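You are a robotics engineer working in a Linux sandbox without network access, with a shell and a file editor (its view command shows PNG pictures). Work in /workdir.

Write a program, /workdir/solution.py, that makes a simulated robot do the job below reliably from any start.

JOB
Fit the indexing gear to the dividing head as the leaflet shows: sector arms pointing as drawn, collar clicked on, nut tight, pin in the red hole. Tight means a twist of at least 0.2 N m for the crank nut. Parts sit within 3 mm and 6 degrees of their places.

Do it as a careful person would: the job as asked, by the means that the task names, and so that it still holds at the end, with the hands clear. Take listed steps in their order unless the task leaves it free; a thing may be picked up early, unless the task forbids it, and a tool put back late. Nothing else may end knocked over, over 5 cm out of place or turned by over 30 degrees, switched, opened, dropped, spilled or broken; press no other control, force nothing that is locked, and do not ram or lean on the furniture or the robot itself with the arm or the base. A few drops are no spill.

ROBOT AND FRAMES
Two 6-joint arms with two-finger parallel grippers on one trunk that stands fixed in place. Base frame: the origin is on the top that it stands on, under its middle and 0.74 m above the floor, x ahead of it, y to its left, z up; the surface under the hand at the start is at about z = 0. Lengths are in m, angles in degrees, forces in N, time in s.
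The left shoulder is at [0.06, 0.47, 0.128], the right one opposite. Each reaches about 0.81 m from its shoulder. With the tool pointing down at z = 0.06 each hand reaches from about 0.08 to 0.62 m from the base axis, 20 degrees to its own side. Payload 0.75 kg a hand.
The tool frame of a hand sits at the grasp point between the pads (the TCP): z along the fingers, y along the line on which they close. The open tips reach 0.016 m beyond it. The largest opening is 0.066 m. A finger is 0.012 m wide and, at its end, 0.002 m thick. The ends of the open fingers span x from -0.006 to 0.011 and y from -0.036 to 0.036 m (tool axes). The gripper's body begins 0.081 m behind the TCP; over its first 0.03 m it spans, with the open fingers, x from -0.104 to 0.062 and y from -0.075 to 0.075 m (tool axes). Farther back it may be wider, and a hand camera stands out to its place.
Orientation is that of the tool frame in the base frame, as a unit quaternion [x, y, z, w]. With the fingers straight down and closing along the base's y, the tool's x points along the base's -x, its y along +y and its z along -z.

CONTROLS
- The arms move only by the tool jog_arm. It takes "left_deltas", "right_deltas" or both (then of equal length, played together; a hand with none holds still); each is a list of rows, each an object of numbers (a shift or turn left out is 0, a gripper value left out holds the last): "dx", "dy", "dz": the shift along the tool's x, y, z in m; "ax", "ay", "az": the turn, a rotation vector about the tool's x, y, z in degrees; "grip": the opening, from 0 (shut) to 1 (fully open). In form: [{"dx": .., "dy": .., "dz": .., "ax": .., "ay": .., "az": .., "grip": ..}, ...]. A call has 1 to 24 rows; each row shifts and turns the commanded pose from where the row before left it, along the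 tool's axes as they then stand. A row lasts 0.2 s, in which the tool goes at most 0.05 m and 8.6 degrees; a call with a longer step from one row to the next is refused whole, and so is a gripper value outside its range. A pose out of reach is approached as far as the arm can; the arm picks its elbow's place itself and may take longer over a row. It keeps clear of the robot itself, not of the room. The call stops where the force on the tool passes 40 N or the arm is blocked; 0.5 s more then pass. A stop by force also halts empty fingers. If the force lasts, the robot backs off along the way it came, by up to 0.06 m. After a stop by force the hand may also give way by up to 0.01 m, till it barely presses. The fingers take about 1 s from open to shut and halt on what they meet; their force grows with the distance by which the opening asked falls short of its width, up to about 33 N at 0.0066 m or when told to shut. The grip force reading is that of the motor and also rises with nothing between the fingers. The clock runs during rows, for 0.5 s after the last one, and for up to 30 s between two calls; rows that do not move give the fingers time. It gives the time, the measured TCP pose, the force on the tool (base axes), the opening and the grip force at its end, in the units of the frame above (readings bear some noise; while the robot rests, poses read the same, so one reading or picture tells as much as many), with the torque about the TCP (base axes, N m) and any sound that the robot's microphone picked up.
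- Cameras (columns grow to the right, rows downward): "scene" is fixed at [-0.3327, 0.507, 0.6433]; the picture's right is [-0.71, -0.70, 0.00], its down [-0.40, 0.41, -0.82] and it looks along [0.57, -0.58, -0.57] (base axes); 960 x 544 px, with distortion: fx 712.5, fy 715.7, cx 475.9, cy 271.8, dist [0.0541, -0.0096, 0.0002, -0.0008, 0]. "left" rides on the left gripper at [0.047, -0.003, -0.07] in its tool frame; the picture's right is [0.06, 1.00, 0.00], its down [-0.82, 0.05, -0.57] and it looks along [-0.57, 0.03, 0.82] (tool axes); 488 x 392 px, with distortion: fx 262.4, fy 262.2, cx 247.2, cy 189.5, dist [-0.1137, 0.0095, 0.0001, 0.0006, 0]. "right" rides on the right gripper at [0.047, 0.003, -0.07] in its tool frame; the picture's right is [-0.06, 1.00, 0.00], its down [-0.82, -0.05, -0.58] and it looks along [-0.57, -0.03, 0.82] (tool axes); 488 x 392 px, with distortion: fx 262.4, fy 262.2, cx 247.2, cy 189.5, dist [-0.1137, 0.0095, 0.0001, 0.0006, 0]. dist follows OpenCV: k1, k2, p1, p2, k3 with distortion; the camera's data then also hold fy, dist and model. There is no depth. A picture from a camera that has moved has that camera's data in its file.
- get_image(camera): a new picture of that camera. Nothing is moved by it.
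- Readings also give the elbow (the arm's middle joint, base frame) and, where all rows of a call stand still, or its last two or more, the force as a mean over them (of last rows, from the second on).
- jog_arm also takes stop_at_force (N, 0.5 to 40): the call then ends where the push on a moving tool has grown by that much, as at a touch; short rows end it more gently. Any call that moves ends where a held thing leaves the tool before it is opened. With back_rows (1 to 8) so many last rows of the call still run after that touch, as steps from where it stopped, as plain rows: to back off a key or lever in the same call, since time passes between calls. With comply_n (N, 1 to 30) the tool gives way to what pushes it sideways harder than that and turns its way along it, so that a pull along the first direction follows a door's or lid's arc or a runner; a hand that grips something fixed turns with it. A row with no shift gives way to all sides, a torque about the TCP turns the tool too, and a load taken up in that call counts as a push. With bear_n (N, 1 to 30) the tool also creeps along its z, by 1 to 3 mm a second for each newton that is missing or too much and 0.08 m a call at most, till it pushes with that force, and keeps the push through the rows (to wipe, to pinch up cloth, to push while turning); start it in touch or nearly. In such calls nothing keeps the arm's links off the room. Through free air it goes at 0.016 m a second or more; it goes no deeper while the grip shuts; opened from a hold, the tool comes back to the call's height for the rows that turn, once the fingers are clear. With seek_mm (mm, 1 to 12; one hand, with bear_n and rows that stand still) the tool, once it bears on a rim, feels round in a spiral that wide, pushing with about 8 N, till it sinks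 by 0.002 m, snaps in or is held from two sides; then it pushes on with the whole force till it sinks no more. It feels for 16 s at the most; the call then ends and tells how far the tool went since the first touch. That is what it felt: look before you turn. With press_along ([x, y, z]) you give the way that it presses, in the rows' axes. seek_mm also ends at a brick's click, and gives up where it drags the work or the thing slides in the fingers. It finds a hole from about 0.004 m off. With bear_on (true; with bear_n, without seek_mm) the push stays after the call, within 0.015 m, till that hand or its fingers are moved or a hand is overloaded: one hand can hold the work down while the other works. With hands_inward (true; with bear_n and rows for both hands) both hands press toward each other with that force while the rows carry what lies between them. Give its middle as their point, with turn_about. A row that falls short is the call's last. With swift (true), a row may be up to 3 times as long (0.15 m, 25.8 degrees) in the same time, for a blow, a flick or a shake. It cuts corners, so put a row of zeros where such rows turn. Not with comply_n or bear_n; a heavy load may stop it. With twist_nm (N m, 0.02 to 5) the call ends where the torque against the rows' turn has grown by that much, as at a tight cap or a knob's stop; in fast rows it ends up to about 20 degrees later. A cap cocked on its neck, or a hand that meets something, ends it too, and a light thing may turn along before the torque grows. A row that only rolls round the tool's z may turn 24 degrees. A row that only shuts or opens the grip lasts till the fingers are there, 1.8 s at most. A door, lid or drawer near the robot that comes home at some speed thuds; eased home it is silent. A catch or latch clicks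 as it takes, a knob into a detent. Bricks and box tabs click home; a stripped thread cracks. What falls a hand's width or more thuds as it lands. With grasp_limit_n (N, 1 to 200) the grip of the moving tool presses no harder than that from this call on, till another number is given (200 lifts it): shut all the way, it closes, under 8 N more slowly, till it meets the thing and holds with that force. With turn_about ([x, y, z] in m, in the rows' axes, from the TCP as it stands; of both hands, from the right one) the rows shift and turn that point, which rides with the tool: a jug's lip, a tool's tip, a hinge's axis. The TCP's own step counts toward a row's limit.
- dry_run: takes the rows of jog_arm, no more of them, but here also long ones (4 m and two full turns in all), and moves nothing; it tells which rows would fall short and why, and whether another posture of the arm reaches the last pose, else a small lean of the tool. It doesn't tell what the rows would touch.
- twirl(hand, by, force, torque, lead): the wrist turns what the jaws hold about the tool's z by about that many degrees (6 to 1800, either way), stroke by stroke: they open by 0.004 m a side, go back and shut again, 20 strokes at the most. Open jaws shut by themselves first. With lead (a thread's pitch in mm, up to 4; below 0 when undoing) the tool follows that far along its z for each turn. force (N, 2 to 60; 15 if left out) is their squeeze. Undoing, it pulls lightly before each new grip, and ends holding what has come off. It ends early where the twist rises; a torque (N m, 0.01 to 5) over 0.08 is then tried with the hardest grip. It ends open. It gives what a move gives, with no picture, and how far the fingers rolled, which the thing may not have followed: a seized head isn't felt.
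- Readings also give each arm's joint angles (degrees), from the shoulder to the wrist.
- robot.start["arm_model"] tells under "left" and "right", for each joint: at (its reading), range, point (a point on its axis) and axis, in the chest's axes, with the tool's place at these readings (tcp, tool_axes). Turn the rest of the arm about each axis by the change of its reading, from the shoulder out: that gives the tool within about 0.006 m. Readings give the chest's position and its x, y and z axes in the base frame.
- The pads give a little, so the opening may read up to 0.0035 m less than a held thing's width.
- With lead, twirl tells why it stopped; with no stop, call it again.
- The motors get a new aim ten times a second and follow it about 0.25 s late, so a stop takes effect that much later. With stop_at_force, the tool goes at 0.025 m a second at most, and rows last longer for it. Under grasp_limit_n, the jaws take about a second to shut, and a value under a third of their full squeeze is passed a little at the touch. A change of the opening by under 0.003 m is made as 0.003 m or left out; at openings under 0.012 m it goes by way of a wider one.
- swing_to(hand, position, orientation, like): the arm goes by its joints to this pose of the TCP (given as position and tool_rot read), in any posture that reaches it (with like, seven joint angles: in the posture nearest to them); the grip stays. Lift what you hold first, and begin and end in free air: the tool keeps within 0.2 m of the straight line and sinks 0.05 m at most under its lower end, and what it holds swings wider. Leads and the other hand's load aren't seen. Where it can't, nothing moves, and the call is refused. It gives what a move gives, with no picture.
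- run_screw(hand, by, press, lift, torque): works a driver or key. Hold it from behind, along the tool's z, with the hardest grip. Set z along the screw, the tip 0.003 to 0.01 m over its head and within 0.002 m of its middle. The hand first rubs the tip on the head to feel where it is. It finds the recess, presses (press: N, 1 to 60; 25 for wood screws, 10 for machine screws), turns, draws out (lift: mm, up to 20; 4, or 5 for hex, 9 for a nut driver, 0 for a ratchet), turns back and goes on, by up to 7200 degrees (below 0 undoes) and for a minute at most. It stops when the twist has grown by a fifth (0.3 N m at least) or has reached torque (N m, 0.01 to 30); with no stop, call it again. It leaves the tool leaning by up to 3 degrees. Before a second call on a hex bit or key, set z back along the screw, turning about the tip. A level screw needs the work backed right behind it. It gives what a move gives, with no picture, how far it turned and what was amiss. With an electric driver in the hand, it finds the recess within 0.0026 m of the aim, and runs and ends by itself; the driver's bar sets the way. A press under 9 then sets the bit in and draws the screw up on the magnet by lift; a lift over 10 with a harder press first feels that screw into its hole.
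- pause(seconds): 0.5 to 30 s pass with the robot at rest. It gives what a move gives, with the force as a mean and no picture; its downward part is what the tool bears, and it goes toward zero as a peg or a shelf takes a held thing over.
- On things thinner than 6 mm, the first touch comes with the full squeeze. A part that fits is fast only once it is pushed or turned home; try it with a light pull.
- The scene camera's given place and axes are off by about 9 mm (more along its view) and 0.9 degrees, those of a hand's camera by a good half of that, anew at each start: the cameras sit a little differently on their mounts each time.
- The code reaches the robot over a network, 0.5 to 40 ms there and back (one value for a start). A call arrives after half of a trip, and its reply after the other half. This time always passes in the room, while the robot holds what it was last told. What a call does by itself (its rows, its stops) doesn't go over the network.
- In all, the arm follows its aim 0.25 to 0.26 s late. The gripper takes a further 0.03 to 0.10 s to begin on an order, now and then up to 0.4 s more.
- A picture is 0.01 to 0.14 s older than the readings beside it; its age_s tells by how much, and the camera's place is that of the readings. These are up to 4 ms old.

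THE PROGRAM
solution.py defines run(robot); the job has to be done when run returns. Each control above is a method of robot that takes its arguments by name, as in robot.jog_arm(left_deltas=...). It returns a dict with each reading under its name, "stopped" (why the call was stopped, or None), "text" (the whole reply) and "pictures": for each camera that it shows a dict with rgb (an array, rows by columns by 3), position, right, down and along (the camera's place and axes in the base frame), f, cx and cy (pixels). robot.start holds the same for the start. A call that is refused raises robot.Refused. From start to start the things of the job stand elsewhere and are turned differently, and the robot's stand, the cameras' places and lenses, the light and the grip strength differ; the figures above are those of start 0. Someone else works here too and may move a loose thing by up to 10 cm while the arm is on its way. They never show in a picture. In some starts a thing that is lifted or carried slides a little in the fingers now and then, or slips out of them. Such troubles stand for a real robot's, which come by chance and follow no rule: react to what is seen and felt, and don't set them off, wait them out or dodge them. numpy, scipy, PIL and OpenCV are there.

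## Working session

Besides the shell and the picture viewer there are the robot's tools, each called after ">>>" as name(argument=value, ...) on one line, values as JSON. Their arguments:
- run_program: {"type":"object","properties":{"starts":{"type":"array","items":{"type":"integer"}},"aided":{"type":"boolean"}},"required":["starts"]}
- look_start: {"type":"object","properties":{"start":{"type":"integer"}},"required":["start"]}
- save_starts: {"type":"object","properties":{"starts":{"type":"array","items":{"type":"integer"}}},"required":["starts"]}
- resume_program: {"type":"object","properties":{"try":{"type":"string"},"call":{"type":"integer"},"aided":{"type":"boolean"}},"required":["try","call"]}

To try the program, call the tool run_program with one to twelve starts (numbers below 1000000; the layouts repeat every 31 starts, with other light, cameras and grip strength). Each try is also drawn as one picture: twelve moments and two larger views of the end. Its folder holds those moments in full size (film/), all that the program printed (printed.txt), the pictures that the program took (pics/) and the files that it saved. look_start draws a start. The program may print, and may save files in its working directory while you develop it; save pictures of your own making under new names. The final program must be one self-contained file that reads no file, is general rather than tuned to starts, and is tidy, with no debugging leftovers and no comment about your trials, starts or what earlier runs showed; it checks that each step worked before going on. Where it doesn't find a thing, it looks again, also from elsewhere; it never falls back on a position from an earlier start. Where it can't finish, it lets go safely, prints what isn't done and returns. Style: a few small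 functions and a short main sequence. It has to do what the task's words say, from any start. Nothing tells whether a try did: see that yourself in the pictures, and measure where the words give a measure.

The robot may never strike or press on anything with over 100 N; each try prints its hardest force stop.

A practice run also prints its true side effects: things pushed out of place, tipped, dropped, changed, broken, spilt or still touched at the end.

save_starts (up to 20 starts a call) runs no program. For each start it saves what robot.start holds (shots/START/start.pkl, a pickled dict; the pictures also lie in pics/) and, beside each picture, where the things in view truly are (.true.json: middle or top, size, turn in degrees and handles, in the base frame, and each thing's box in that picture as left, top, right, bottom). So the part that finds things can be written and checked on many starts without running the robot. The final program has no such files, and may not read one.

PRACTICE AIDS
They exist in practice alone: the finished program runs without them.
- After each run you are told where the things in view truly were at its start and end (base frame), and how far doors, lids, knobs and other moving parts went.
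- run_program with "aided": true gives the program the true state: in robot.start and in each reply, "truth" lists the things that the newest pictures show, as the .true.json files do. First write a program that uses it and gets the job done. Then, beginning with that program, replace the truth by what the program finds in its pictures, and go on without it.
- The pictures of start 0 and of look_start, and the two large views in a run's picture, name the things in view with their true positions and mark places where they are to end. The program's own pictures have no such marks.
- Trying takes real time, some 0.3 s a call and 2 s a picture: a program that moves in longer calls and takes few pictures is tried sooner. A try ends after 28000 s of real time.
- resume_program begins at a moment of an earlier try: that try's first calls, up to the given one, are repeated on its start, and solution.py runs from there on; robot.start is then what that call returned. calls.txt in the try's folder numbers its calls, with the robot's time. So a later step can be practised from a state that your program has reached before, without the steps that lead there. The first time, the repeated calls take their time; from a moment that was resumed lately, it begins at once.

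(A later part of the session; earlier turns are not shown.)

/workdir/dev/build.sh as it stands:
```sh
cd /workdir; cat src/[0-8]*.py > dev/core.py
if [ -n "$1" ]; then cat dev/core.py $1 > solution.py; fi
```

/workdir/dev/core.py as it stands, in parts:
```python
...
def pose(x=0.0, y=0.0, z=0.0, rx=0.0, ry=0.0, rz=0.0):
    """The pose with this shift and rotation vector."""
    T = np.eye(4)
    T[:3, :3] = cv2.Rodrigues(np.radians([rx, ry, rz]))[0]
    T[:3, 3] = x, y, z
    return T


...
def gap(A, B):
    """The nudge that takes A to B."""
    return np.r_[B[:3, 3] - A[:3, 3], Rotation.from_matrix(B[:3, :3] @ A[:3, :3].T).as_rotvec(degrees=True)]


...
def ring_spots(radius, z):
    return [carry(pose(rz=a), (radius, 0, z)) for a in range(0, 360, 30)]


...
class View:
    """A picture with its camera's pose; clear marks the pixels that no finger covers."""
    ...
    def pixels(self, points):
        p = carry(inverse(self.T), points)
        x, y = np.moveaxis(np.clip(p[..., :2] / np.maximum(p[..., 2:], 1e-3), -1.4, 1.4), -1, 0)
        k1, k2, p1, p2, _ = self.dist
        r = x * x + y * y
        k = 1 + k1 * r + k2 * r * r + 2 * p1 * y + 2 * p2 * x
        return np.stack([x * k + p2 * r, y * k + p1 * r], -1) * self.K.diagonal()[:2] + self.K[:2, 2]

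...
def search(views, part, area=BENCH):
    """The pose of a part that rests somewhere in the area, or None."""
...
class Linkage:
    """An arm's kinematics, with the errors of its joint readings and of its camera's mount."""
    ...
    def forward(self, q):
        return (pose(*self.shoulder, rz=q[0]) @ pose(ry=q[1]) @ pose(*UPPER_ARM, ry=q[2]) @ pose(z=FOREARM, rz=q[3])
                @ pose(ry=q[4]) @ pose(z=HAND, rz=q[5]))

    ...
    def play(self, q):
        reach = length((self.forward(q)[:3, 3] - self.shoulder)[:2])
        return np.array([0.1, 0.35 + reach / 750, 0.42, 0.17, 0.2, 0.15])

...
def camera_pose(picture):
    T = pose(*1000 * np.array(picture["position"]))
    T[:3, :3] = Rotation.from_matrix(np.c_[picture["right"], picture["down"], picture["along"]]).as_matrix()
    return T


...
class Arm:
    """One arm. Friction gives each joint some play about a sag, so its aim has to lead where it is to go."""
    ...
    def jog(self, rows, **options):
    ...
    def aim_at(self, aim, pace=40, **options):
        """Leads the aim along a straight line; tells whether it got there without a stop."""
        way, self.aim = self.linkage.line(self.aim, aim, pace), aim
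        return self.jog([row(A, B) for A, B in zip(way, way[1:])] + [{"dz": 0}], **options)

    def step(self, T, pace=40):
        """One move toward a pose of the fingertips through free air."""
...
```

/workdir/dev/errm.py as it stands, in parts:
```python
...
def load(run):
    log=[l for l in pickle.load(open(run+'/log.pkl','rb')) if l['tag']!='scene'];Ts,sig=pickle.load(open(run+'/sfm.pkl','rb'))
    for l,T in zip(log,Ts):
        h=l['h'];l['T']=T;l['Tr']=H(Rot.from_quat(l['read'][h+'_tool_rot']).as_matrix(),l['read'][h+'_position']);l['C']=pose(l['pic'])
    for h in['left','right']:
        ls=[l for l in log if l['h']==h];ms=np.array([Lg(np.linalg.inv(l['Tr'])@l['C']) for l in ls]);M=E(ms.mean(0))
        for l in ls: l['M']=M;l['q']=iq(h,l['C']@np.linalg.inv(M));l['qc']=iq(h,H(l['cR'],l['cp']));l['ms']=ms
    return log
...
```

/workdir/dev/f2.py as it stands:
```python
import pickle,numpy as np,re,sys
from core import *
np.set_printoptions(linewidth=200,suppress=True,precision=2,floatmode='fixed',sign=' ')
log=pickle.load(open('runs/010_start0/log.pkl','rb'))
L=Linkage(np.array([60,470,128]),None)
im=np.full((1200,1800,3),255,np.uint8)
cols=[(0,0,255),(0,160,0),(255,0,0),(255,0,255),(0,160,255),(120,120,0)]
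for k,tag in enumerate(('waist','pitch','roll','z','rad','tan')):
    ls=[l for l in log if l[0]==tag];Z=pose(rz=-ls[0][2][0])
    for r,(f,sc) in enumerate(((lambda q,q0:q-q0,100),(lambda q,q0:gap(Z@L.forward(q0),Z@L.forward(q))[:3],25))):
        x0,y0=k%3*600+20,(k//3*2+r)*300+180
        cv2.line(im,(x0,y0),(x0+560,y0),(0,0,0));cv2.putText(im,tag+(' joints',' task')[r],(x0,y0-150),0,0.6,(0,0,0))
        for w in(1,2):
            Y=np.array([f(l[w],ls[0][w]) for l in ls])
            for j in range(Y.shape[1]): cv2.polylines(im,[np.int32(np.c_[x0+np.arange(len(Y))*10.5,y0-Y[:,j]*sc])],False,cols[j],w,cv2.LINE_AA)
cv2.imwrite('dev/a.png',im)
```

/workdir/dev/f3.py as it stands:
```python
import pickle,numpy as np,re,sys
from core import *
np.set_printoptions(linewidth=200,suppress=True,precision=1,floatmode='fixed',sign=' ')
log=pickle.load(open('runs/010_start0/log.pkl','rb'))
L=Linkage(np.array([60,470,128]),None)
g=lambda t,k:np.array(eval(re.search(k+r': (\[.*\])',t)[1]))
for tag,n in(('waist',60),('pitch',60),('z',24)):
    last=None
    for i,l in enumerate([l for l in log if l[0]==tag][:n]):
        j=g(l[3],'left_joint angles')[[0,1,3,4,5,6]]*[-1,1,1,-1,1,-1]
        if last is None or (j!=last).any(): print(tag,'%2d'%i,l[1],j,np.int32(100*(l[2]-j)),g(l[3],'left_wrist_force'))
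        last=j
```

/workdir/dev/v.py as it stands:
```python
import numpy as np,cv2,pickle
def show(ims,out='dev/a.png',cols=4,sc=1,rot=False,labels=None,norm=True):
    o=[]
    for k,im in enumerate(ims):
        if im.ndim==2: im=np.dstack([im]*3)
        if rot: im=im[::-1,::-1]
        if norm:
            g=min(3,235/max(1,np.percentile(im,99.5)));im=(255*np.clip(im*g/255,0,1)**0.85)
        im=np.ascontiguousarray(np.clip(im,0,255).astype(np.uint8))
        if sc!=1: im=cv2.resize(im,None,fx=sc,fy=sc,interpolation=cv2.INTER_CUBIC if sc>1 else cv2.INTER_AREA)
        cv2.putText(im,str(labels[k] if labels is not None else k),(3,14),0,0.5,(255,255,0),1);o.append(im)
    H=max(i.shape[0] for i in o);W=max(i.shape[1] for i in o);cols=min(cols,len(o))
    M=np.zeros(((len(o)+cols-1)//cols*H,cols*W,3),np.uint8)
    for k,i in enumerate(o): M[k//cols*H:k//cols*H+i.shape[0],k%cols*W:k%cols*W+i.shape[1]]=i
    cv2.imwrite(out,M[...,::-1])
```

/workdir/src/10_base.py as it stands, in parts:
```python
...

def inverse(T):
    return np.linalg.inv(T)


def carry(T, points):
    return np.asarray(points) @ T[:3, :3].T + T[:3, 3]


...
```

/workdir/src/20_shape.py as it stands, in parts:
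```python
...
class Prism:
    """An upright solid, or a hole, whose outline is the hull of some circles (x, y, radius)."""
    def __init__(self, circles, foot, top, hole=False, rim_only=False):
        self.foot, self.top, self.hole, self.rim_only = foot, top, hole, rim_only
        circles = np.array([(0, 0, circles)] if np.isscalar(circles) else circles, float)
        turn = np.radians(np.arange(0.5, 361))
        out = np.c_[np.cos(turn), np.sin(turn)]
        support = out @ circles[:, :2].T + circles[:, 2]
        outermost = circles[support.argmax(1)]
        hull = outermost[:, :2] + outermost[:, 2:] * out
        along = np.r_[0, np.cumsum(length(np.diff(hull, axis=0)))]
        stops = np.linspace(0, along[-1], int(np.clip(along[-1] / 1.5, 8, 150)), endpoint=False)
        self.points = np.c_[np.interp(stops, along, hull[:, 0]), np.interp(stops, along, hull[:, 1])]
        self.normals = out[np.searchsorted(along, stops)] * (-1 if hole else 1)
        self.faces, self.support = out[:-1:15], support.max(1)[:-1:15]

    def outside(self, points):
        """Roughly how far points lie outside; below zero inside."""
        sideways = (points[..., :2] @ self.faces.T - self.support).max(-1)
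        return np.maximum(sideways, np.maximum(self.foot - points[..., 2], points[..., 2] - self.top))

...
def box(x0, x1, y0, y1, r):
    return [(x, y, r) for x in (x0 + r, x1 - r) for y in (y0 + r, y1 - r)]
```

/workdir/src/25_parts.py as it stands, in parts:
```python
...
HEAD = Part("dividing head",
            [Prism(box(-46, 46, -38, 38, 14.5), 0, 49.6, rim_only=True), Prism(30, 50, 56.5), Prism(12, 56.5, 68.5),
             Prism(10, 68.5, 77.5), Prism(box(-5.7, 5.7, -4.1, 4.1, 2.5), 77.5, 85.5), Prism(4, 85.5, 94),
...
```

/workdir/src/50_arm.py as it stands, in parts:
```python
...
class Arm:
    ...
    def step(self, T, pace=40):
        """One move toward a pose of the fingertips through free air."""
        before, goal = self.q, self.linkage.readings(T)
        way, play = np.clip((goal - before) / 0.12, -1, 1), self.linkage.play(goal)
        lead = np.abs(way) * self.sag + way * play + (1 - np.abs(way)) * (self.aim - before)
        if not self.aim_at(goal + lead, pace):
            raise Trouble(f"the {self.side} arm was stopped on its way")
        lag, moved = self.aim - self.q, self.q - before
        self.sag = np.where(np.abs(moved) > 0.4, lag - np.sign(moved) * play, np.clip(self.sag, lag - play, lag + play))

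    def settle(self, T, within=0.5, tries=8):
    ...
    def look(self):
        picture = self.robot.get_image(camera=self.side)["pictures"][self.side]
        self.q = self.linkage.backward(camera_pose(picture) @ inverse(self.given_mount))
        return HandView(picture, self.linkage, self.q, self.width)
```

>>> run_program(starts=[0], aided=true)

```text
start 0: the program ran to its end; ended at 690 s after 331 calls; force stops 0; side effects: none; picture: runs/010_start0/film.png
truly, at the start (base frame, m): index plate middle [0.275, 0.201, 0.027], turned -17.0 degrees; gold sector arm middle [0.323, -0.137, 0.022], turned -106.0 degrees; black sector arm middle [0.301, -0.214, 0.022], turned -106.0 degrees; index crank middle [0.345, 0.005, 0.004], turned 87.0 degrees; index pin middle [0.107, -0.005, 0.008], turned -148.0 degrees; spring collar middle [0.175, 0.25, 0.004], turned 20.0 degrees; crank nut middle [0.08, 0.123, 0.007], turned -113.0 degrees; arm rest middle [0.313, -0.172, 0.008], turned -106.0 degrees; disc rest middle [0.275, 0.201, 0.012], turned -52.0 degrees; leaflet middle [0.522, 0.043, 0.133], turned -88.0 degrees; pin block middle [0.11, -0.3, 0.015], turned -90.0 degrees
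truly, at the end (base frame, m): index plate middle [0.275, 0.201, 0.027], turned -17.0 degrees; gold sector arm middle [0.323, -0.137, 0.022], turned -106.0 degrees; black sector arm middle [0.301, -0.214, 0.022], turned -106.0 degrees; index crank middle [0.345, 0.005, 0.004], turned 87.0 degrees; index pin middle [0.107, -0.005, 0.008], turned -148.0 degrees; spring collar middle [0.175, 0.25, 0.004], turned 20.0 degrees; crank nut middle [0.08, 0.123, 0.007], turned -113.0 degrees; disc rest middle [0.275, 0.201, 0.012], turned -52.0 degrees; arm rest middle [0.313, -0.172, 0.008], turned -106.0 degrees; pin block middle [0.11, -0.3, 0.015], turned -90.0 degrees; leaflet middle [0.522, 0.043, 0.133], turned -88.0 degrees
```

```bash
cd /workdir && sed -i 's/009_/010_/' dev/f2.py dev/f3.py && ./py dev/f2.py
```

```text
(no output)
```

View /workdir/dev/a.png

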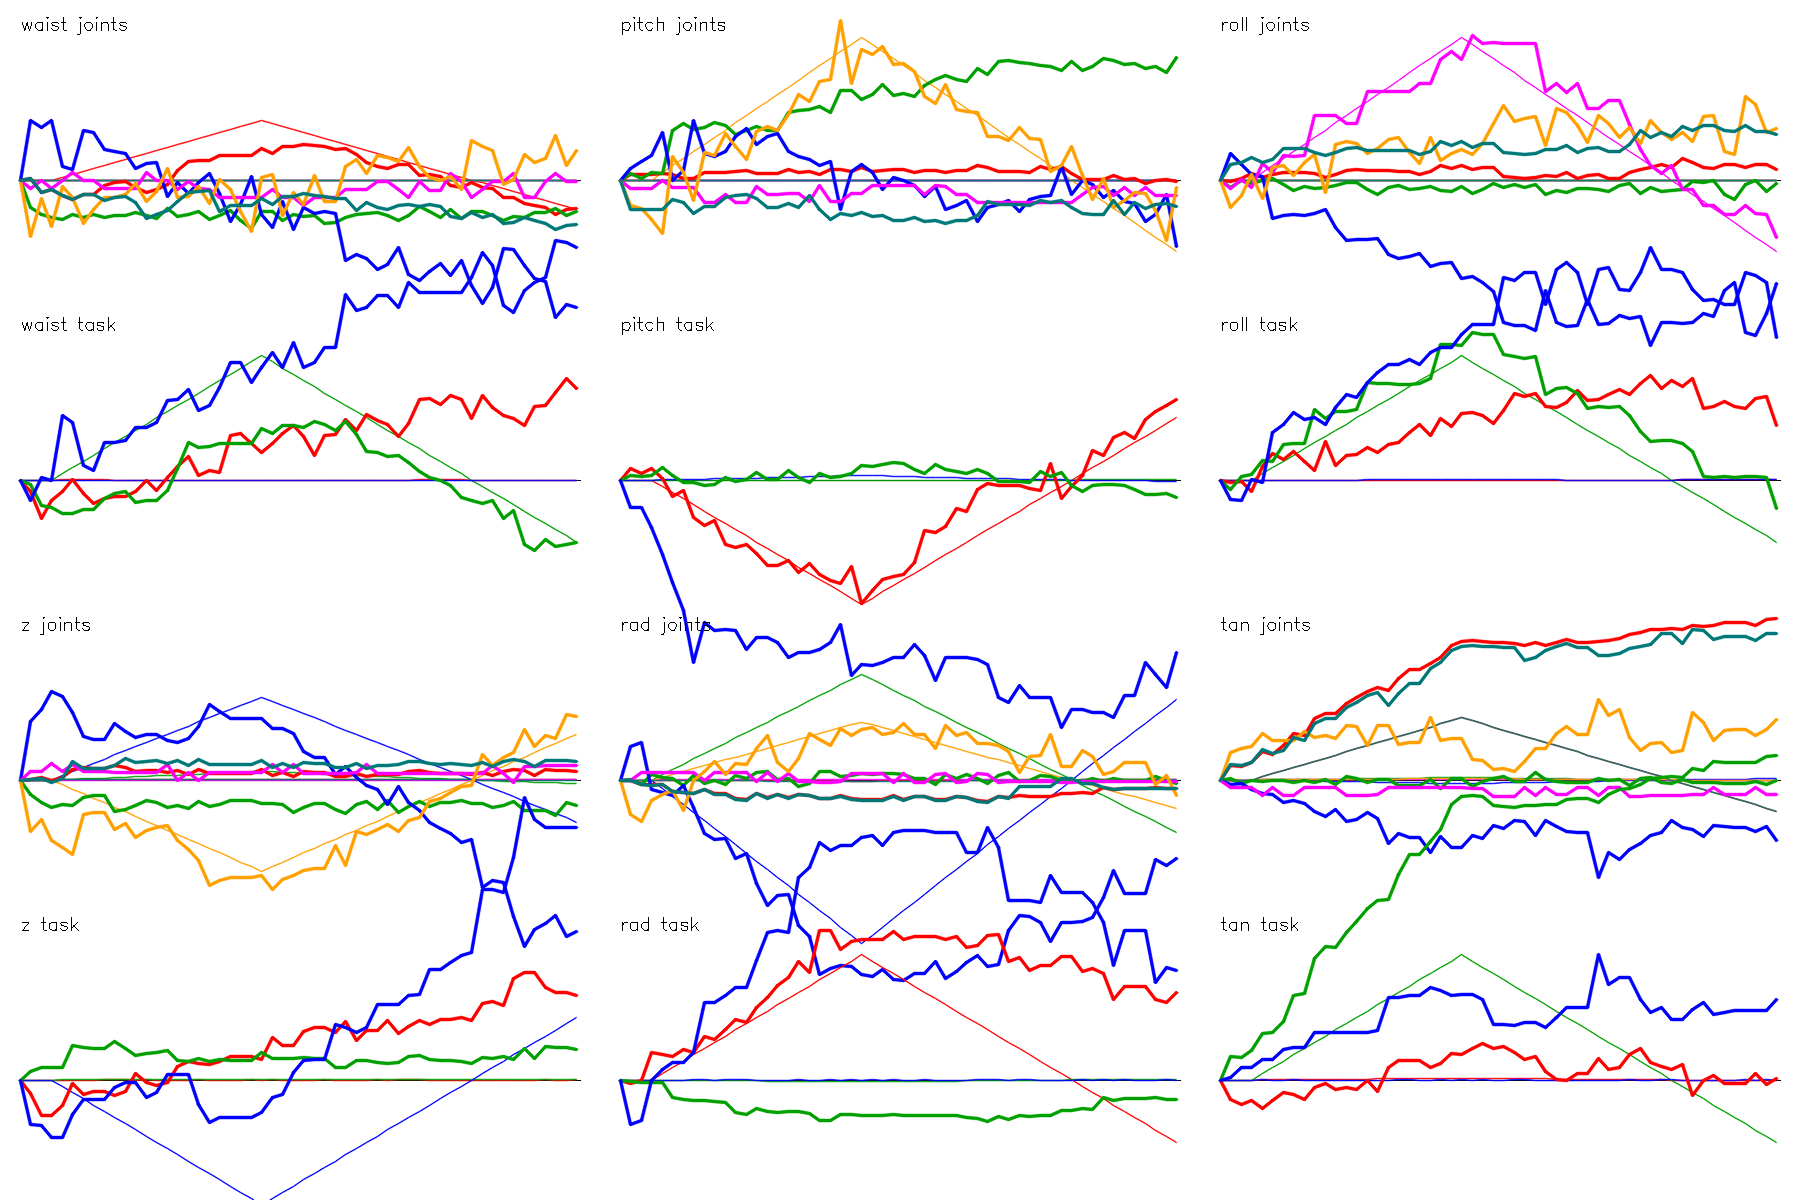

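```bash
cd /workdir && cat > dev/f3.py <<'E'
import pickle,numpy as np,re,sys
from core import *
np.set_printoptions(linewidth=200,suppress=True,precision=1,floatmode='fixed',sign=' ')
L=Linkage(np.array([60,470,128]),None)
g=lambda t,k:np.array(eval(re.search(k+r': (\[.*\])',t)[1]))
for r in('009','010'):
  log=pickle.load(open(f'runs/{r}_start0/log.pkl','rb'))
  for tag in('waist','pitch','roll','z','rad','tan'):
    ls=[l for l in log if l[0]==tag]
    for i in((0,52) if r=='009' else (0,3,13,23,33,43,53)):
        l=ls[i];print(tag.ljust(6),'%2d'%i,l[1]-l[2],gap(L.forward(l[2]),L.forward(l[1])),g(l[3],'left_wrist_force'),re.search('time_s: (.*)',l[3])[1])
E
./py dev/f3.py; sed -n 300,302p runs/010_start0/calls.txt | cut -c1-600
```

```text
waist   0 [ 0.1 -1.9  0.7 -0.5 -0.5 -0.0] [-1.8  1.4 12.3 -1.8  0.0  0.1] [  6.0 -22.0   3.4] 5.8
waist  52 [-0.1 -1.4 -0.4 -0.5  0.3  0.1] [-2.2 -0.3 13.9 -1.6  0.0 -0.2] [  6.1 -18.1   1.0] 54.9
pitch   0 [ 0.3  0.7 -0.3 -0.8  0.2  0.4] [ 0.2 -0.6 -4.4  0.4  0.9 -0.0] [-0.1 -4.1  5.8] 56.7
pitch  52 [ 0.1  0.2 -0.1 -0.5 -0.6  0.1] [-0.5 -2.6 -1.2 -0.6  0.4 -0.0] [-1.1  4.9  0.5] 105.8
roll    0 [ 0.2 -1.5  0.2 -0.4 -0.5  0.2] [ 0.4 -0.1 11.6 -1.9 -0.1  0.1] [  4.7 -20.1   3.1] 107.8
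roll   52 [ 0.2 -1.3 -0.4 -0.9  0.1  0.0] [-1.0 -0.6 13.0 -1.8  0.4  0.3] [  5.2 -14.3   0.3] 156.9
z       0 [ 0.2 -0.6  0.8 -0.3 -0.3  0.1] [ 0.2  2.2  0.9 -0.2  0.3  0.2] [ 2.8 -9.0  5.4] 158.7
z      52 [ 0.2 -0.6 -1.0 -0.4  0.6  0.1] [ 0.7 -1.4 10.5 -1.1  0.1  0.2] [-0.1  2.2 -5.3] 207.8
rad     0 [ 0.2 -0.5 -0.1 -0.4 -0.2  0.2] [ 0.1 -0.6  4.6 -0.9  0.2  0.0] [  3.7 -12.6   5.2] 209.7
rad    52 [ 0.1 -1.1 -0.3 -0.3 -0.0  0.0] [ 0.2 -0.5 10.3 -1.4 -0.1  0.1] [  4.4 -18.7   4.0] 258.7
tan     0 [ 0.0  0.5  0.1 -0.3 -0.2  0.1] [-0.7 -1.0 -4.3  0.2  0.4 -0.0] [ 0.5 -4.0  6.6] 260.8
tan    52 [-0.1  0.5 -0.3 -0.4  0.0 -0.1] [-2.3 -1.7 -2.4  0.1  0.5 -0.0] [ 2.1 -1.8  4.1] 309.8
waist   0 [ 0.1 -1.9  0.7 -0.5 -0.5 -0.0] [-1.8  1.4 12.3 -1.8  0.0  0.1] [  6.0 -22.0   3.4] 5.8
waist   3 [ 0.2 -1.5  0.1 -0.5 -0.1  0.1] [-0.5  0.9 12.3 -1.6  0.0  0.1] [ 2.4 -3.6 -5.0] 12.3
waist  13 [ 0.5 -1.5  0.5 -0.5 -0.4  0.3] [ 1.5  1.9 10.0 -1.5  0.1  0.2] [-2.2  4.8 -6.5] 33.5
waist  23 [ 0.3 -1.6  1.0 -0.4 -0.6  0.1] [ 0.7  3.2  7.8 -1.2  0.0  0.2] [-2.6  7.8 -6.6] 54.7
waist  33 [ 0.2 -1.6  1.5 -0.4 -0.6  0.2] [-1.2  4.3  5.4 -0.8  0.2  0.0] [ 1.5 -5.7  1.5] 75.9
waist  43 [ 0.1 -1.6  1.7 -0.4 -0.9  0.3] [-1.7  4.0  4.2 -0.8  0.1 -0.2] [ 0.2 -1.5  0.6] 97.1
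waist  53 [ 0.1 -1.6  2.0 -0.5 -0.8  0.4] [-2.7  4.9  3.0 -0.6  0.4 -0.3] [-2.0 11.1 -5.5] 118.3
pitch   0 [ 0.2 -0.5  2.2 -0.6 -1.0 -0.2] [-1.6  5.2 -7.5  0.5  0.8  0.5] [ 0.5 -3.2  6.9] 120.3
pitch   3 [ 0.2 -0.6  2.0 -0.5 -0.6  0.1] [-1.9  5.6 -5.6  0.6  0.7  0.1] [-2.1  1.3  4.7] 126.7
pitch  13 [ 0.2 -1.0  1.9 -0.6 -0.8  0.0] [-1.8  4.7 -1.2 -0.1  0.5  0.2] [-0.7  0.1  2.0] 147.9
pitch  23 [ 0.1 -1.3  2.1 -0.5 -0.9  0.2] [-2.2  5.1  0.0 -0.2  0.4  0.0] [-4.5 16.1 -5.2] 169.1
pitch  33 [ 0.1 -1.5  2.4 -0.5 -1.0  0.3] [-2.2  6.3 -0.4 -0.1  0.5 -0.1] [-0.2  0.7  0.7] 190.3
pitch  43 [ 0.2 -1.7  2.4 -0.4 -1.4  0.1] [-1.3  5.0  1.7 -0.7  0.2  0.1] [-3.7 13.6 -5.4] 211.7
pitch  53 [ 0.3 -1.7  2.9 -0.5 -1.7  0.1] [-1.1  6.1 -0.7 -0.6  0.3  0.2] [-5.1 15.9 -5.1] 232.9
roll    0 [ 0.4 -3.2  2.4 -0.4 -1.0  0.7] [-0.1  7.7 14.1 -1.9 -0.1 -0.3] [  7.6 -22.0   3.0] 234.9
roll    3 [ 0.4 -3.2  2.3 -0.4 -1.1  0.5] [-0.2  7.2 14.1 -1.9 -0.2 -0.1] [  2.6 -10.4  -2.1] 241.3
roll   13 [ 0.3 -3.2  3.0 -0.3 -1.4  0.4] [-0.8  8.6 10.8 -1.6 -0.2 -0.1] [ 0.1 -2.4 -5.6] 262.5
roll   23 [ 0.3 -3.1  3.4 -0.2 -1.3  0.3] [-1.3 10.2  8.3 -1.1 -0.1 -0.1] [-0.7  3.9 -4.7] 283.7
roll   33 [ 0.3 -3.1  3.8 -0.6 -1.7  0.4] [-2.2 10.4  5.4 -1.0  0.3 -0.0] [-2.9  9.6 -6.2] 304.9
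roll   43 [ 0.3 -3.1  3.8 -0.6 -1.4  0.3] [-2.7 11.1  5.7 -0.8  0.4  0.0] [ 0.0  2.6 -3.4] 326.1
roll   53 [ 0.3 -3.2  3.4 -0.6 -1.5  0.3] [-2.0  9.4  8.4 -1.4  0.2  0.1] [  4.2 -14.6   2.8] 347.3
z       0 [ 0.4 -3.9  4.0 -0.3 -1.9  0.4] [-1.2 10.9 11.2 -1.8 -0.2 -0.0] [  6.0 -22.4   2.9] 349.2
z       3 [ 0.4 -3.6  3.1 -0.5 -1.3  0.4] [-1.3  9.4 13.5 -1.9 -0.0 -0.0] [-0.7  1.8 -7.5] 355.5
z      13 [ 0.3 -3.6  3.9 -0.4 -1.9  0.2] [-2.2 10.4  9.2 -1.6 -0.0  0.1] [-0.9  6.8 -7.0] 376.8
z      23 [ 0.3 -3.6  4.2 -0.4 -1.9  0.2] [-2.5 11.4  7.5 -1.3  0.0  0.1] [-1.1  6.8 -7.2] 398.0
z      33 [ 0.3 -3.6  4.5 -0.5 -1.8  0.3] [-2.5 12.6  6.6 -1.1  0.2  0.1] [-2.7  8.2 -6.9] 419.2
z      43 [ 0.3 -3.6  4.6 -0.4 -1.9  0.3] [-2.5 13.0  6.1 -1.0  0.1  0.1] [-1.6  9.2 -7.2] 440.4
z      53 [ 0.3 -3.7  5.1 -0.5 -2.1  0.2] [-3.3 13.8  3.6 -0.8  0.3  0.1] [ 2.9 -9.1  2.7] 461.6
rad     0 [ 0.1 -4.5  5.0 -0.4 -2.3  0.1] [-4.2 13.3 10.7 -1.8 -0.1  0.1] [  6.2 -20.5   3.4] 463.4
rad     3 [ 0.2 -4.5  5.1 -0.5 -2.1  0.1] [-4.4 14.4 10.7 -1.6  0.1  0.1] [  5.0 -16.0   3.2] 469.8
rad    13 [ 0.3 -4.0  5.3 -0.4 -2.3  0.2] [-3.3 14.0  5.9 -1.2  0.1  0.1] [-3.1 10.2 -6.7] 491.0
rad    23 [ 0.3 -3.5  5.4 -0.5 -2.2  0.3] [-3.1 14.3  1.0 -0.5  0.4  0.1] [-4.3 14.6 -6.1] 512.2
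rad    33 [ 0.3 -4.0  6.1 -0.4 -2.5  0.3] [-3.6 16.4  1.6 -0.5  0.3  0.1] [-2.7 10.0 -5.4] 533.4
rad    43 [ 0.3 -4.5  6.5 -0.4 -2.4  0.1] [-4.4 18.4  3.2 -0.5  0.3  0.2] [-0.5 -0.5 -2.4] 554.6
rad    53 [ 0.2 -5.0  6.6 -0.4 -2.4  0.2] [-5.1 19.4  6.3 -0.9  0.2  0.1] [ 1.5 -6.2  0.8] 575.9
tan     0 [ 0.3 -4.7  6.8 -0.5 -2.5  0.2] [-4.7 20.0  3.4 -0.5  0.3  0.1] [  2.6 -11.8   4.6] 577.9
tan     3 [ 0.2 -4.7  6.9 -0.4 -2.8  0.1] [-5.6 18.9  2.9 -0.7  0.2  0.1] [-1.4  3.9 -2.5] 584.2
tan    13 [-0.2 -4.7  7.2 -0.3 -3.0 -0.2] [-8.3 18.6  1.5 -0.6  0.1  0.1] [-1.8  6.2 -3.5] 605.5
tan    23 [-0.4 -4.7  7.4 -0.4 -2.9 -0.5] [-11.0  19.2  -0.0  -0.3   0.3   0.1] [-4.2 12.2 -3.6] 626.7
tan    33 [-0.8 -4.7  7.3 -0.3 -3.0 -0.8] [-13.1  17.6   0.5  -0.5   0.2   0.1] [-5.5 14.7 -6.0] 647.9
tan    43 [-1.2 -4.7  7.2 -0.3 -2.8 -1.2] [-16.5  17.1   1.0  -0.3   0.2   0.1] [-4.6 14.2 -6.1] 669.1
tan    53 [-1.6 -4.7  7.4 -0.3 -3.1 -1.5] [-19.6  15.9   0.2  -0.5   0.2  -0.0] [-4.6 13.2 -5.7] 690.3
300 624.5 s jog_arm
301 626.7 s jog_arm
302 628.8 s jog_arm
```

```bash
cd /workdir && cat > dev/m_probe.py <<'E'
def down(x,y,z,yaw=0,tilt=0): return pose(x,y,z,rz=yaw)@pose(ry=180+tilt)
def run(robot):
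    import re
    g=lambda k:np.array(eval(re.search(k+r': (\[.*\])',L.text)[1]))
    L,R=Arm(robot,'left'),Arm(robot,'right')
    R.step(down(280,-420,200));L.step(down(190,10,170,-74));L.step(down(190,10,140,-74))
    a=L.aim.copy()
    for s in(2,-1.6,1.3,-1.1,0.9,-0.7,0.5,0): L.aim_at(a+s*L.linkage.play(a))
    Z=[{'dz':0}]*2
    tests={'still':lambda k:Z,'tan.3':lambda k:[{'dy':0.0003*(-1)**(k//2)}]+Z,'tan1':lambda k:[{'dy':0.001},{'dy':-0.001}]+Z,
      'tan4':lambda k:[{'dy':0.004},{'dy':-0.004}]+Z,'az.3':lambda k:[{'az':.3},{'az':-.3}]+Z,'az3':lambda k:[{'az':3},{'az':-3}]+Z,
      'z.2':lambda k:[{'dz':0.0002*(-1)**(k//8)}]+Z,'x.1':lambda k:[{'dx':0.0001*(-1)**(k//8)}]+Z,'ay.04':lambda k:[{'ay':0.04*(-1)**(k//8)}]+Z,'ay.1':lambda k:[{'ay':0.1*(-1)**((k+4)//8)}]+Z}
    for n,f in tests.items():
        F=[];Q=[]
        for k in range(16): L.jog(f(k));F.append(g('left_mean force'));Q.append(g('left_joint angles'))
        F=np.array(F);Q=np.array(Q)
        print(n.ljust(6),'Fy',' '.join('%4.0f'%v for v in F[:,1]))
        for j in(3,5):print('       q%d'%j,' '.join('%4.1f'%v for v in Q[:,j]))
E
sh dev/build.sh dev/m_probe.py
```

```text
(no output)
```

>>> run_program(starts=[0], aided=true)

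```text
start 0: the program ran to its end; ended at 203 s after 171 calls; force stops 0; side effects: none; picture: runs/011_start0/film.png
truly, at the start (base frame, m): index plate middle [0.275, 0.201, 0.027], turned -17.0 degrees; gold sector arm middle [0.323, -0.137, 0.022], turned -106.0 degrees; black sector arm middle [0.301, -0.214, 0.022], turned -106.0 degrees; index crank middle [0.345, 0.005, 0.004], turned 87.0 degrees; index pin middle [0.107, -0.005, 0.008], turned -148.0 degrees; spring collar middle [0.175, 0.25, 0.004], turned 20.0 degrees; crank nut middle [0.08, 0.123, 0.007], turned -113.0 degrees; arm rest middle [0.313, -0.172, 0.008], turned -106.0 degrees; disc rest middle [0.275, 0.201, 0.012], turned -52.0 degrees; leaflet middle [0.522, 0.043, 0.133], turned -88.0 degrees; pin block middle [0.11, -0.3, 0.015], turned -90.0 degrees
truly, at the end (base frame, m): index plate middle [0.275, 0.201, 0.027], turned -17.0 degrees; gold sector arm middle [0.323, -0.137, 0.022], turned -106.0 degrees; black sector arm middle [0.301, -0.214, 0.022], turned -106.0 degrees; index crank middle [0.345, 0.005, 0.004], turned 87.0 degrees; index pin middle [0.107, -0.005, 0.008], turned -148.0 degrees; spring collar middle [0.175, 0.25, 0.004], turned 20.0 degrees; crank nut middle [0.08, 0.123, 0.007], turned -113.0 degrees; disc rest middle [0.275, 0.201, 0.012], turned -52.0 degrees; arm rest middle [0.313, -0.172, 0.008], turned -106.0 degrees; pin block middle [0.11, -0.3, 0.015], turned -90.0 degrees; leaflet middle [0.522, 0.043, 0.133], turned -88.0 degrees
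86.6 86.6 86.6 86.6 86.6 86.6 86.6 86.6 86.6 86.6 86.6 86.6 86.6 86.6
tan.3  Fy   10   10   10   11   11   11   11   11   11   11   11   11   12   12    3    2
       q3 68.8 68.8 68.8 68.7 68.7 68.7 68.7 68.7 68.7 68.7 68.7 68.7 68.5 68.5 68.5 68.5
       q5 86.6 86.6 86.6 86.6 86.6 86.6 86.6 86.6 86.6 86.6 86.6 86.6 86.6 86.6 86.6 86.6
tan1   Fy    8    7    7    7   -0   -2   -1    7    7    8    7    8    7   11    3   11
       q3 68.5 68.5 68.5 68.5 68.5 68.5 68.5 68.5 68.5 68.5 68.5 68.5 68.5 68.4 68.4 68.4
       q5 86.6 86.6 86.6 86.6 86.6 86.6 86.6 86.6 86.6 86.6 86.6 86.6 86.6 86.7 86.7 86.8
tan4   Fy    7    5    4    2    0   -1    1    1    1    0   -0    1    0   -4   -0    8
       q3 68.3 68.3 68.3 68.3 68.3 68.3 68.3 68.3 68.3 68.3 68.3 68.3 68.3 68.3 68.3 68.3
       q5 86.8 86.8 86.8 86.8 86.8 86.8 86.8 86.8 86.8 86.8 86.8 86.8 86.8 86.8 86.8 86.8
az.3   Fy    1    5    5    5    5    5    5    5    0   -5    3    5    5    5    5    5
       q3 68.3 68.3 68.3 68.3 68.3 68.3 68.3 68.3 68.3 68.3 68.3 68.3 68.3 68.3 68.3 68.3
       q5 86.8 86.8 86.8 86.8 86.8 86.8 86.8 86.8 86.8 86.8 86.8 86.8 86.8 86.8 86.8 86.8
az3    Fy   -8    4   -6   -8   -0   -4    8  -11   -5   -6   -4   -5   -7   -4   -5   -6
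       q3 68.3 68.2 68.2 68.2 68.2 68.2 68.2 68.6 68.6 68.6 68.6 68.6 68.7 68.7 68.7 68.7
       q5 86.6 86.8 86.7 86.7 86.7 86.7 86.9 86.3 86.5 86.5 86.5 86.5 86.3 86.3 86.3 86.3
z.2    Fy  -11   -7   -6  -10  -11  -11   -5    5    7    7   10   12   12   12    9    8
       q3 68.7 68.7 68.7 68.7 68.7 68.7 68.7 68.7 68.7 68.7 68.7 68.7 68.7 68.7 68.7 68.7
       q5 86.3 86.3 86.3 86.3 86.3 86.3 86.3 86.3 86.3 86.3 86.5 86.5 86.5 86.5 86.6 86.6
x.1    Fy    8    8    8    8    8    8    8    8    8    8    9    8   -1    6    8    8
       q3 68.7 68.7 68.7 68.7 68.7 68.7 68.7 68.7 68.7 68.7 68.7 68.7 68.7 68.7 68.7 68.7
       q5 86.6 86.6 86.6 86.6 86.6 86.6 86.6 86.6 86.6 86.6 86.8 86.8 86.8 86.8 86.8 86.8
ay.04  Fy   11   11   11   11   11   11   11   11   11   11   11   11   11   11   12   12
       q3 68.6 68.6 68.6 68.6 68.6 68.6 68.6 68.6 68.6 68.6 68.6 68.6 68.6 68.6 68.6 68.6
       q5 86.8 86.8 86.8 86.8 86.8 86.8 86.8 86.8 86.8 86.8 86.8 86.8 86.8 86.8 86.8 86.8
ay.1   Fy   12   12   12   12   12   11   11   12    8    8  -13   -8   -7   -8   -7   -5
       q3 68.6 68.6 68.6 68.6 68.6 68.6 68.6 68.6 68.6 68.6 68.8 68.8 68.8 68.8 68.8 68.8
       q5 86.8 86.8 86.8 86.8 86.8 86.8 86.8 86.8 86.8 86.8 86.1 86.1 86.1 86.1 86.1 86.1
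```

```bash
cd /workdir
cat > dev/post.py <<'E'
import pickle,numpy as np
from core import *
from v import show
ims=[]
for s in (0,2,3,5,9,21):
    st=pickle.load(open(f'shots/{s}/start.pkl','rb'));c=st['pictures']['scene']
    v=View(c,camera_pose(c));im=np.uint8(255*(v.rgb/255)**0.6)
    for z,r in((0,46),(50,46),(80,30),(110,30),(150,20),(200,20),(300,20),(400,20)):
        cv2.polylines(im,[np.int32(v.pixels(np.array(ring_spots(r,z))))],True,(0,255,255),1)
    ims.append(im)
show(ims,cols=2,norm=False)
E
./py dev/post.py
```

```text
(no output)
```

View /workdir/dev/a.png

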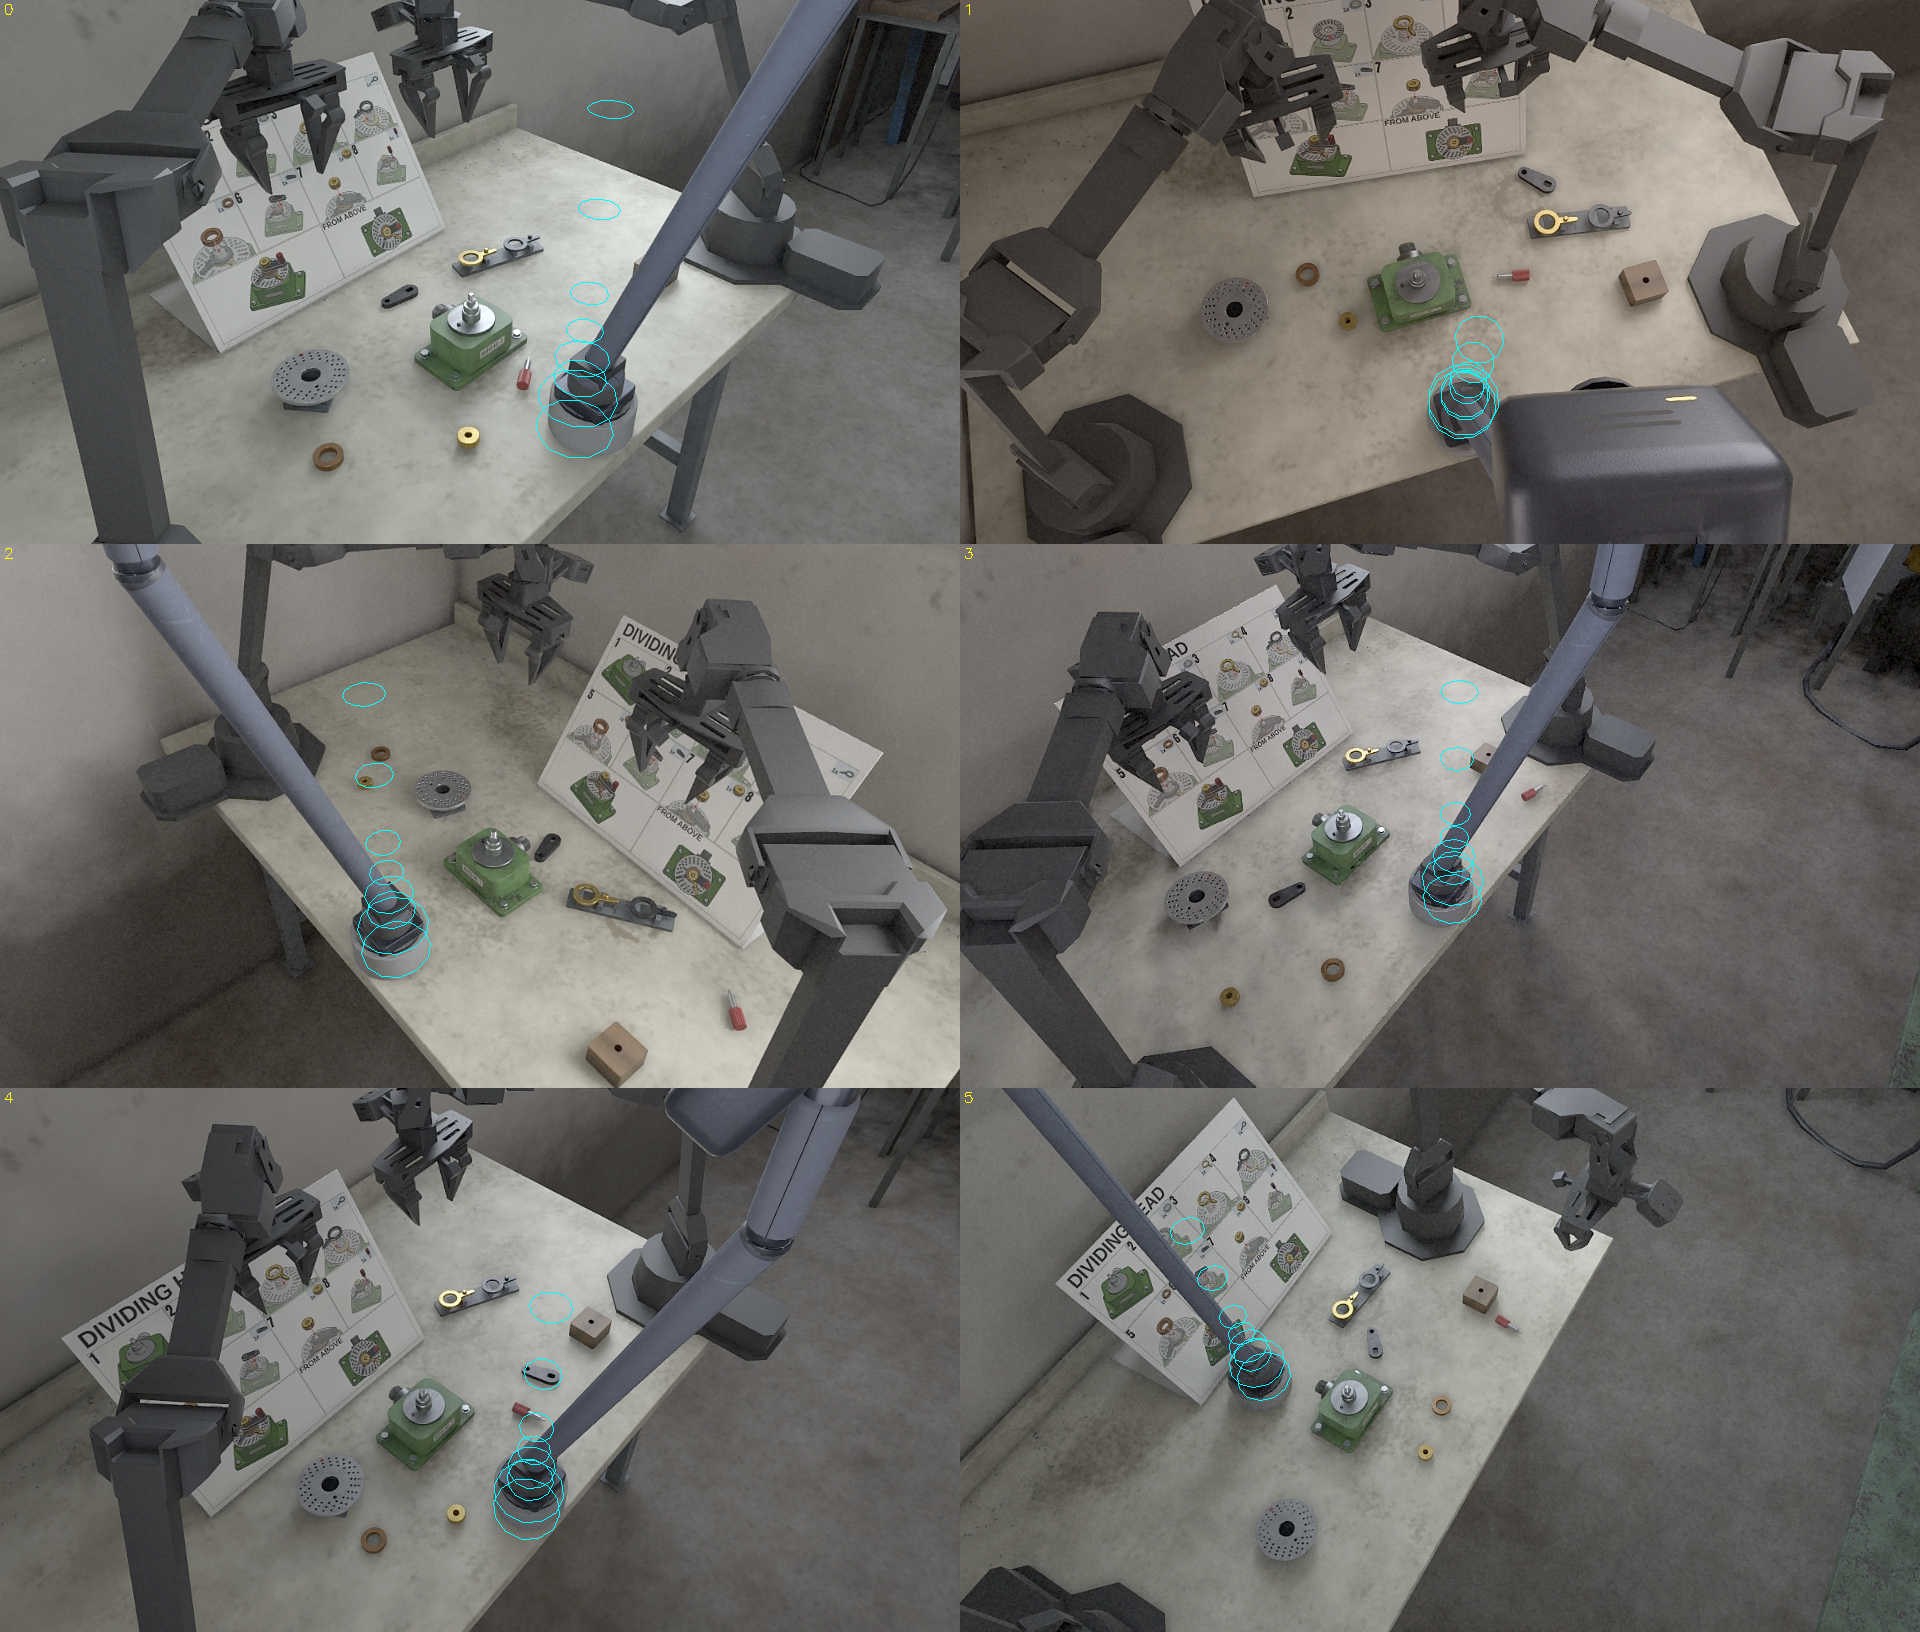

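```bash
cd /workdir && ./py -c "
import pickle;st=pickle.load(open('shots/0/start.pkl','rb'));m=st['arm_model']
for h in('left','right'): print([j['range'] for j in m[h]['joints']] if 'joints' in m[h] else m[h])
import numpy as np
P=np.array([[pickle.load(open(f'shots/{s}/start.pkl','rb'))[k] for k in('left_position','right_position','chest position')] for s in range(31)]);print(P.min(0),P.max(0))
"
```

```text
{'at': [50.61, 11.5, 0.0, 66.03, 0.0, 103.09, 50.5], 'range': [[-175.0, 175.0], [-104.0, 70.0], [0.0, 0.0], [2.0, 178.0], [-175.0, 175.0], [-105.0, 126.0], [-175.0, 175.0]], 'point': [[0.06, 0.47, -0.048], [0.06, 0.47, 0.0], [0.06, 0.47, 0.0], [0.135, 0.3787, 0.2821], [0.2589, 0.2278, 0.3253], [0.3209, 0.1523, 0.3469], [0.3201, 0.1532, 0.2422]], 'axis': [[0.0, 0.0, -1.0], [0.7729, 0.6346, 0.0], [0.0, 0.0, 0.0], [0.7729, 0.6346, 0.0], [-0.6196, 0.7546, -0.216], [0.7729, 0.6346, 0.0], [0.0068, -0.0083, 0.9999]], 'slides': [False, False, False, False, False, False, False], 'tcp': [0.3196, 0.154, 0.1472], 'tool_axes': [[-1.0, 0.0012, 0.006], [0.0012, 1.0, 0.0083], [-0.006, 0.0083, -0.9999]]}
{'at': [53.02, 24.94, 0.0, 50.33, 0.04, 105.42, 52.93], 'range': [[-175.0, 175.0], [-104.0, 70.0], [0.0, 0.0], [2.0, 178.0], [-175.0, 175.0], [-105.0, 126.0], [-175.0, 175.0]], 'point': [[0.06, -0.47, -0.048], [0.06, -0.47, 0.0], [0.06, -0.47, 0.0], [0.1686, -0.3258, 0.2469], [0.2849, -0.1713, 0.2978], [0.3431, -0.094, 0.3232], [0.3423, -0.095, 0.2185]], 'axis': [[0.0, 0.0, 1.0], [-0.7989, 0.6015, 0.0], [0.0, 0.0, 0.0], [-0.7989, 0.6015, 0.0], [0.5817, 0.7726, 0.2543], [-0.799, 0.6013, 0.0006], [-0.0077, -0.0092, -0.9999]], 'slides': [False, False, False, False, False, False, False], 'tcp': [0.3416, -0.0958, 0.1235], 'tool_axes': [[-1.0, -0.001, 0.0069], [-0.001, 1.0, -0.0092], [-0.0069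, -0.0092, -0.9999]]}
[[ 2.673e-01  2.670e-02  2.503e-01]
 [ 2.655e-01 -4.701e-01  2.499e-01]
 [-2.000e-04 -2.000e-04  1.277e-01]] [[ 3.865e-01  3.869e-01  3.003e-01]
 [ 3.937e-01 -3.690e-02  3.259e-01]
 [ 2.000e-04  2.000e-04  1.282e-01]]
```

```bash
cd /workdir && python3 - <<'E'
import re
def sub(f,a,b):
    s=open(f).read();assert a in s,(f,a);open(f,'w').write(s.replace(a,b))
sub('src/10_base.py','''def inverse(T):''','''def down(x=0.0, y=0.0, z=0.0, turn=0.0, tilt=0.0):
    """The pose of fingers that point down, their camera facing the way of turn and the hand leaning that way."""
    return pose(x, y, z, rz=turn) @ pose(ry=180 + tilt)


def inverse(T):''')
sub('src/20_shape.py','''        circles = np.array([(0, 0, circles)] if np.isscalar(circles) else circles, float)
''','''        self.circles = circles = np.array([(0, 0, circles)] if np.isscalar(circles) else circles, float)
''')
sub('src/20_shape.py','''    def outside(self, points):''','''    def moved(self, T):
        circles = np.c_[carry(T, self.circles * (1, 1, 0))[:, :2], self.circles[:, 2]]
        return Prism(circles, self.foot + T[2, 3], self.top + T[2, 3], self.hole, self.rim_only)

    def outside(self, points):''')
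sub('src/50_arm.py','''        self.sag = np.where(np.abs(moved) > 0.4, lag - np.sign(moved) * play, np.clip(self.sag, lag - play, lag + play))
''','''        self.sag += np.clip(np.abs(moved) - 0.2, 0, 0.7) * (lag - np.sign(moved) * play - self.sag)
        self.sag += 0.7 * (np.clip(self.sag, lag - play, lag + play) - self.sag)
''')
sub('src/50_arm.py','''(goal - before) / 0.12''','''(goal - before) / (0.08, 0.25, 0.35, 0.3, 0.3, 0.3)''')
sub('src/25_parts.py','''            [Prism(box(-46, 46, -38, 38, 14.5), 0, 49.6, rim_only=True), Prism(30''','''            [Prism(box(-46, 46, -38, 38, 14.5), 0, 49.6, rim_only=True), Prism(30''')
E
cat > dev/ed.py <<'E'
def sub(f,a,b,n=1):
    import glob
    f=glob.glob(f'/workdir/src/{f}*')[0] if not f.endswith('.py') else '/workdir/'+f
    s=open(f).read();assert s.count(a)==n,(f,a,s.count(a));open(f,'w').write(s.replace(a,b))
E
cat > dev/m_survey.py <<'E'
SURVEY = [(250, 300, 185, 30, 0), (250, 130, 185, 0, 5), (200, 20, 160, 20, -10), (230, 120, 140, -70, 0),
          (170, 220, 70, -50, 10), (130, 260, 185, -100, -10), (40, 250, 105, -110, 0), (150, 280, 155, -190, 0),
          (220, 100, 155, -160, 5)]
def run(robot):
    import pickle
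    L,R=Arm(robot,'left'),Arm(robot,'right');log=[]
    R.step(down(280,-430,190))
    for A in(L,R):
        for x,y,z,t,l in SURVEY:
            A.step(down(x,y*A.sign,z,t*A.sign,l));v=A.look();log.append((A.side,v.picture,v.q,A.linkage.mount))
        A.step(down(280,430*A.sign,190))
    pickle.dump(log,open('survey.pkl','wb'))
E
sh dev/build.sh dev/m_survey.py
```

```text
(no output)
```

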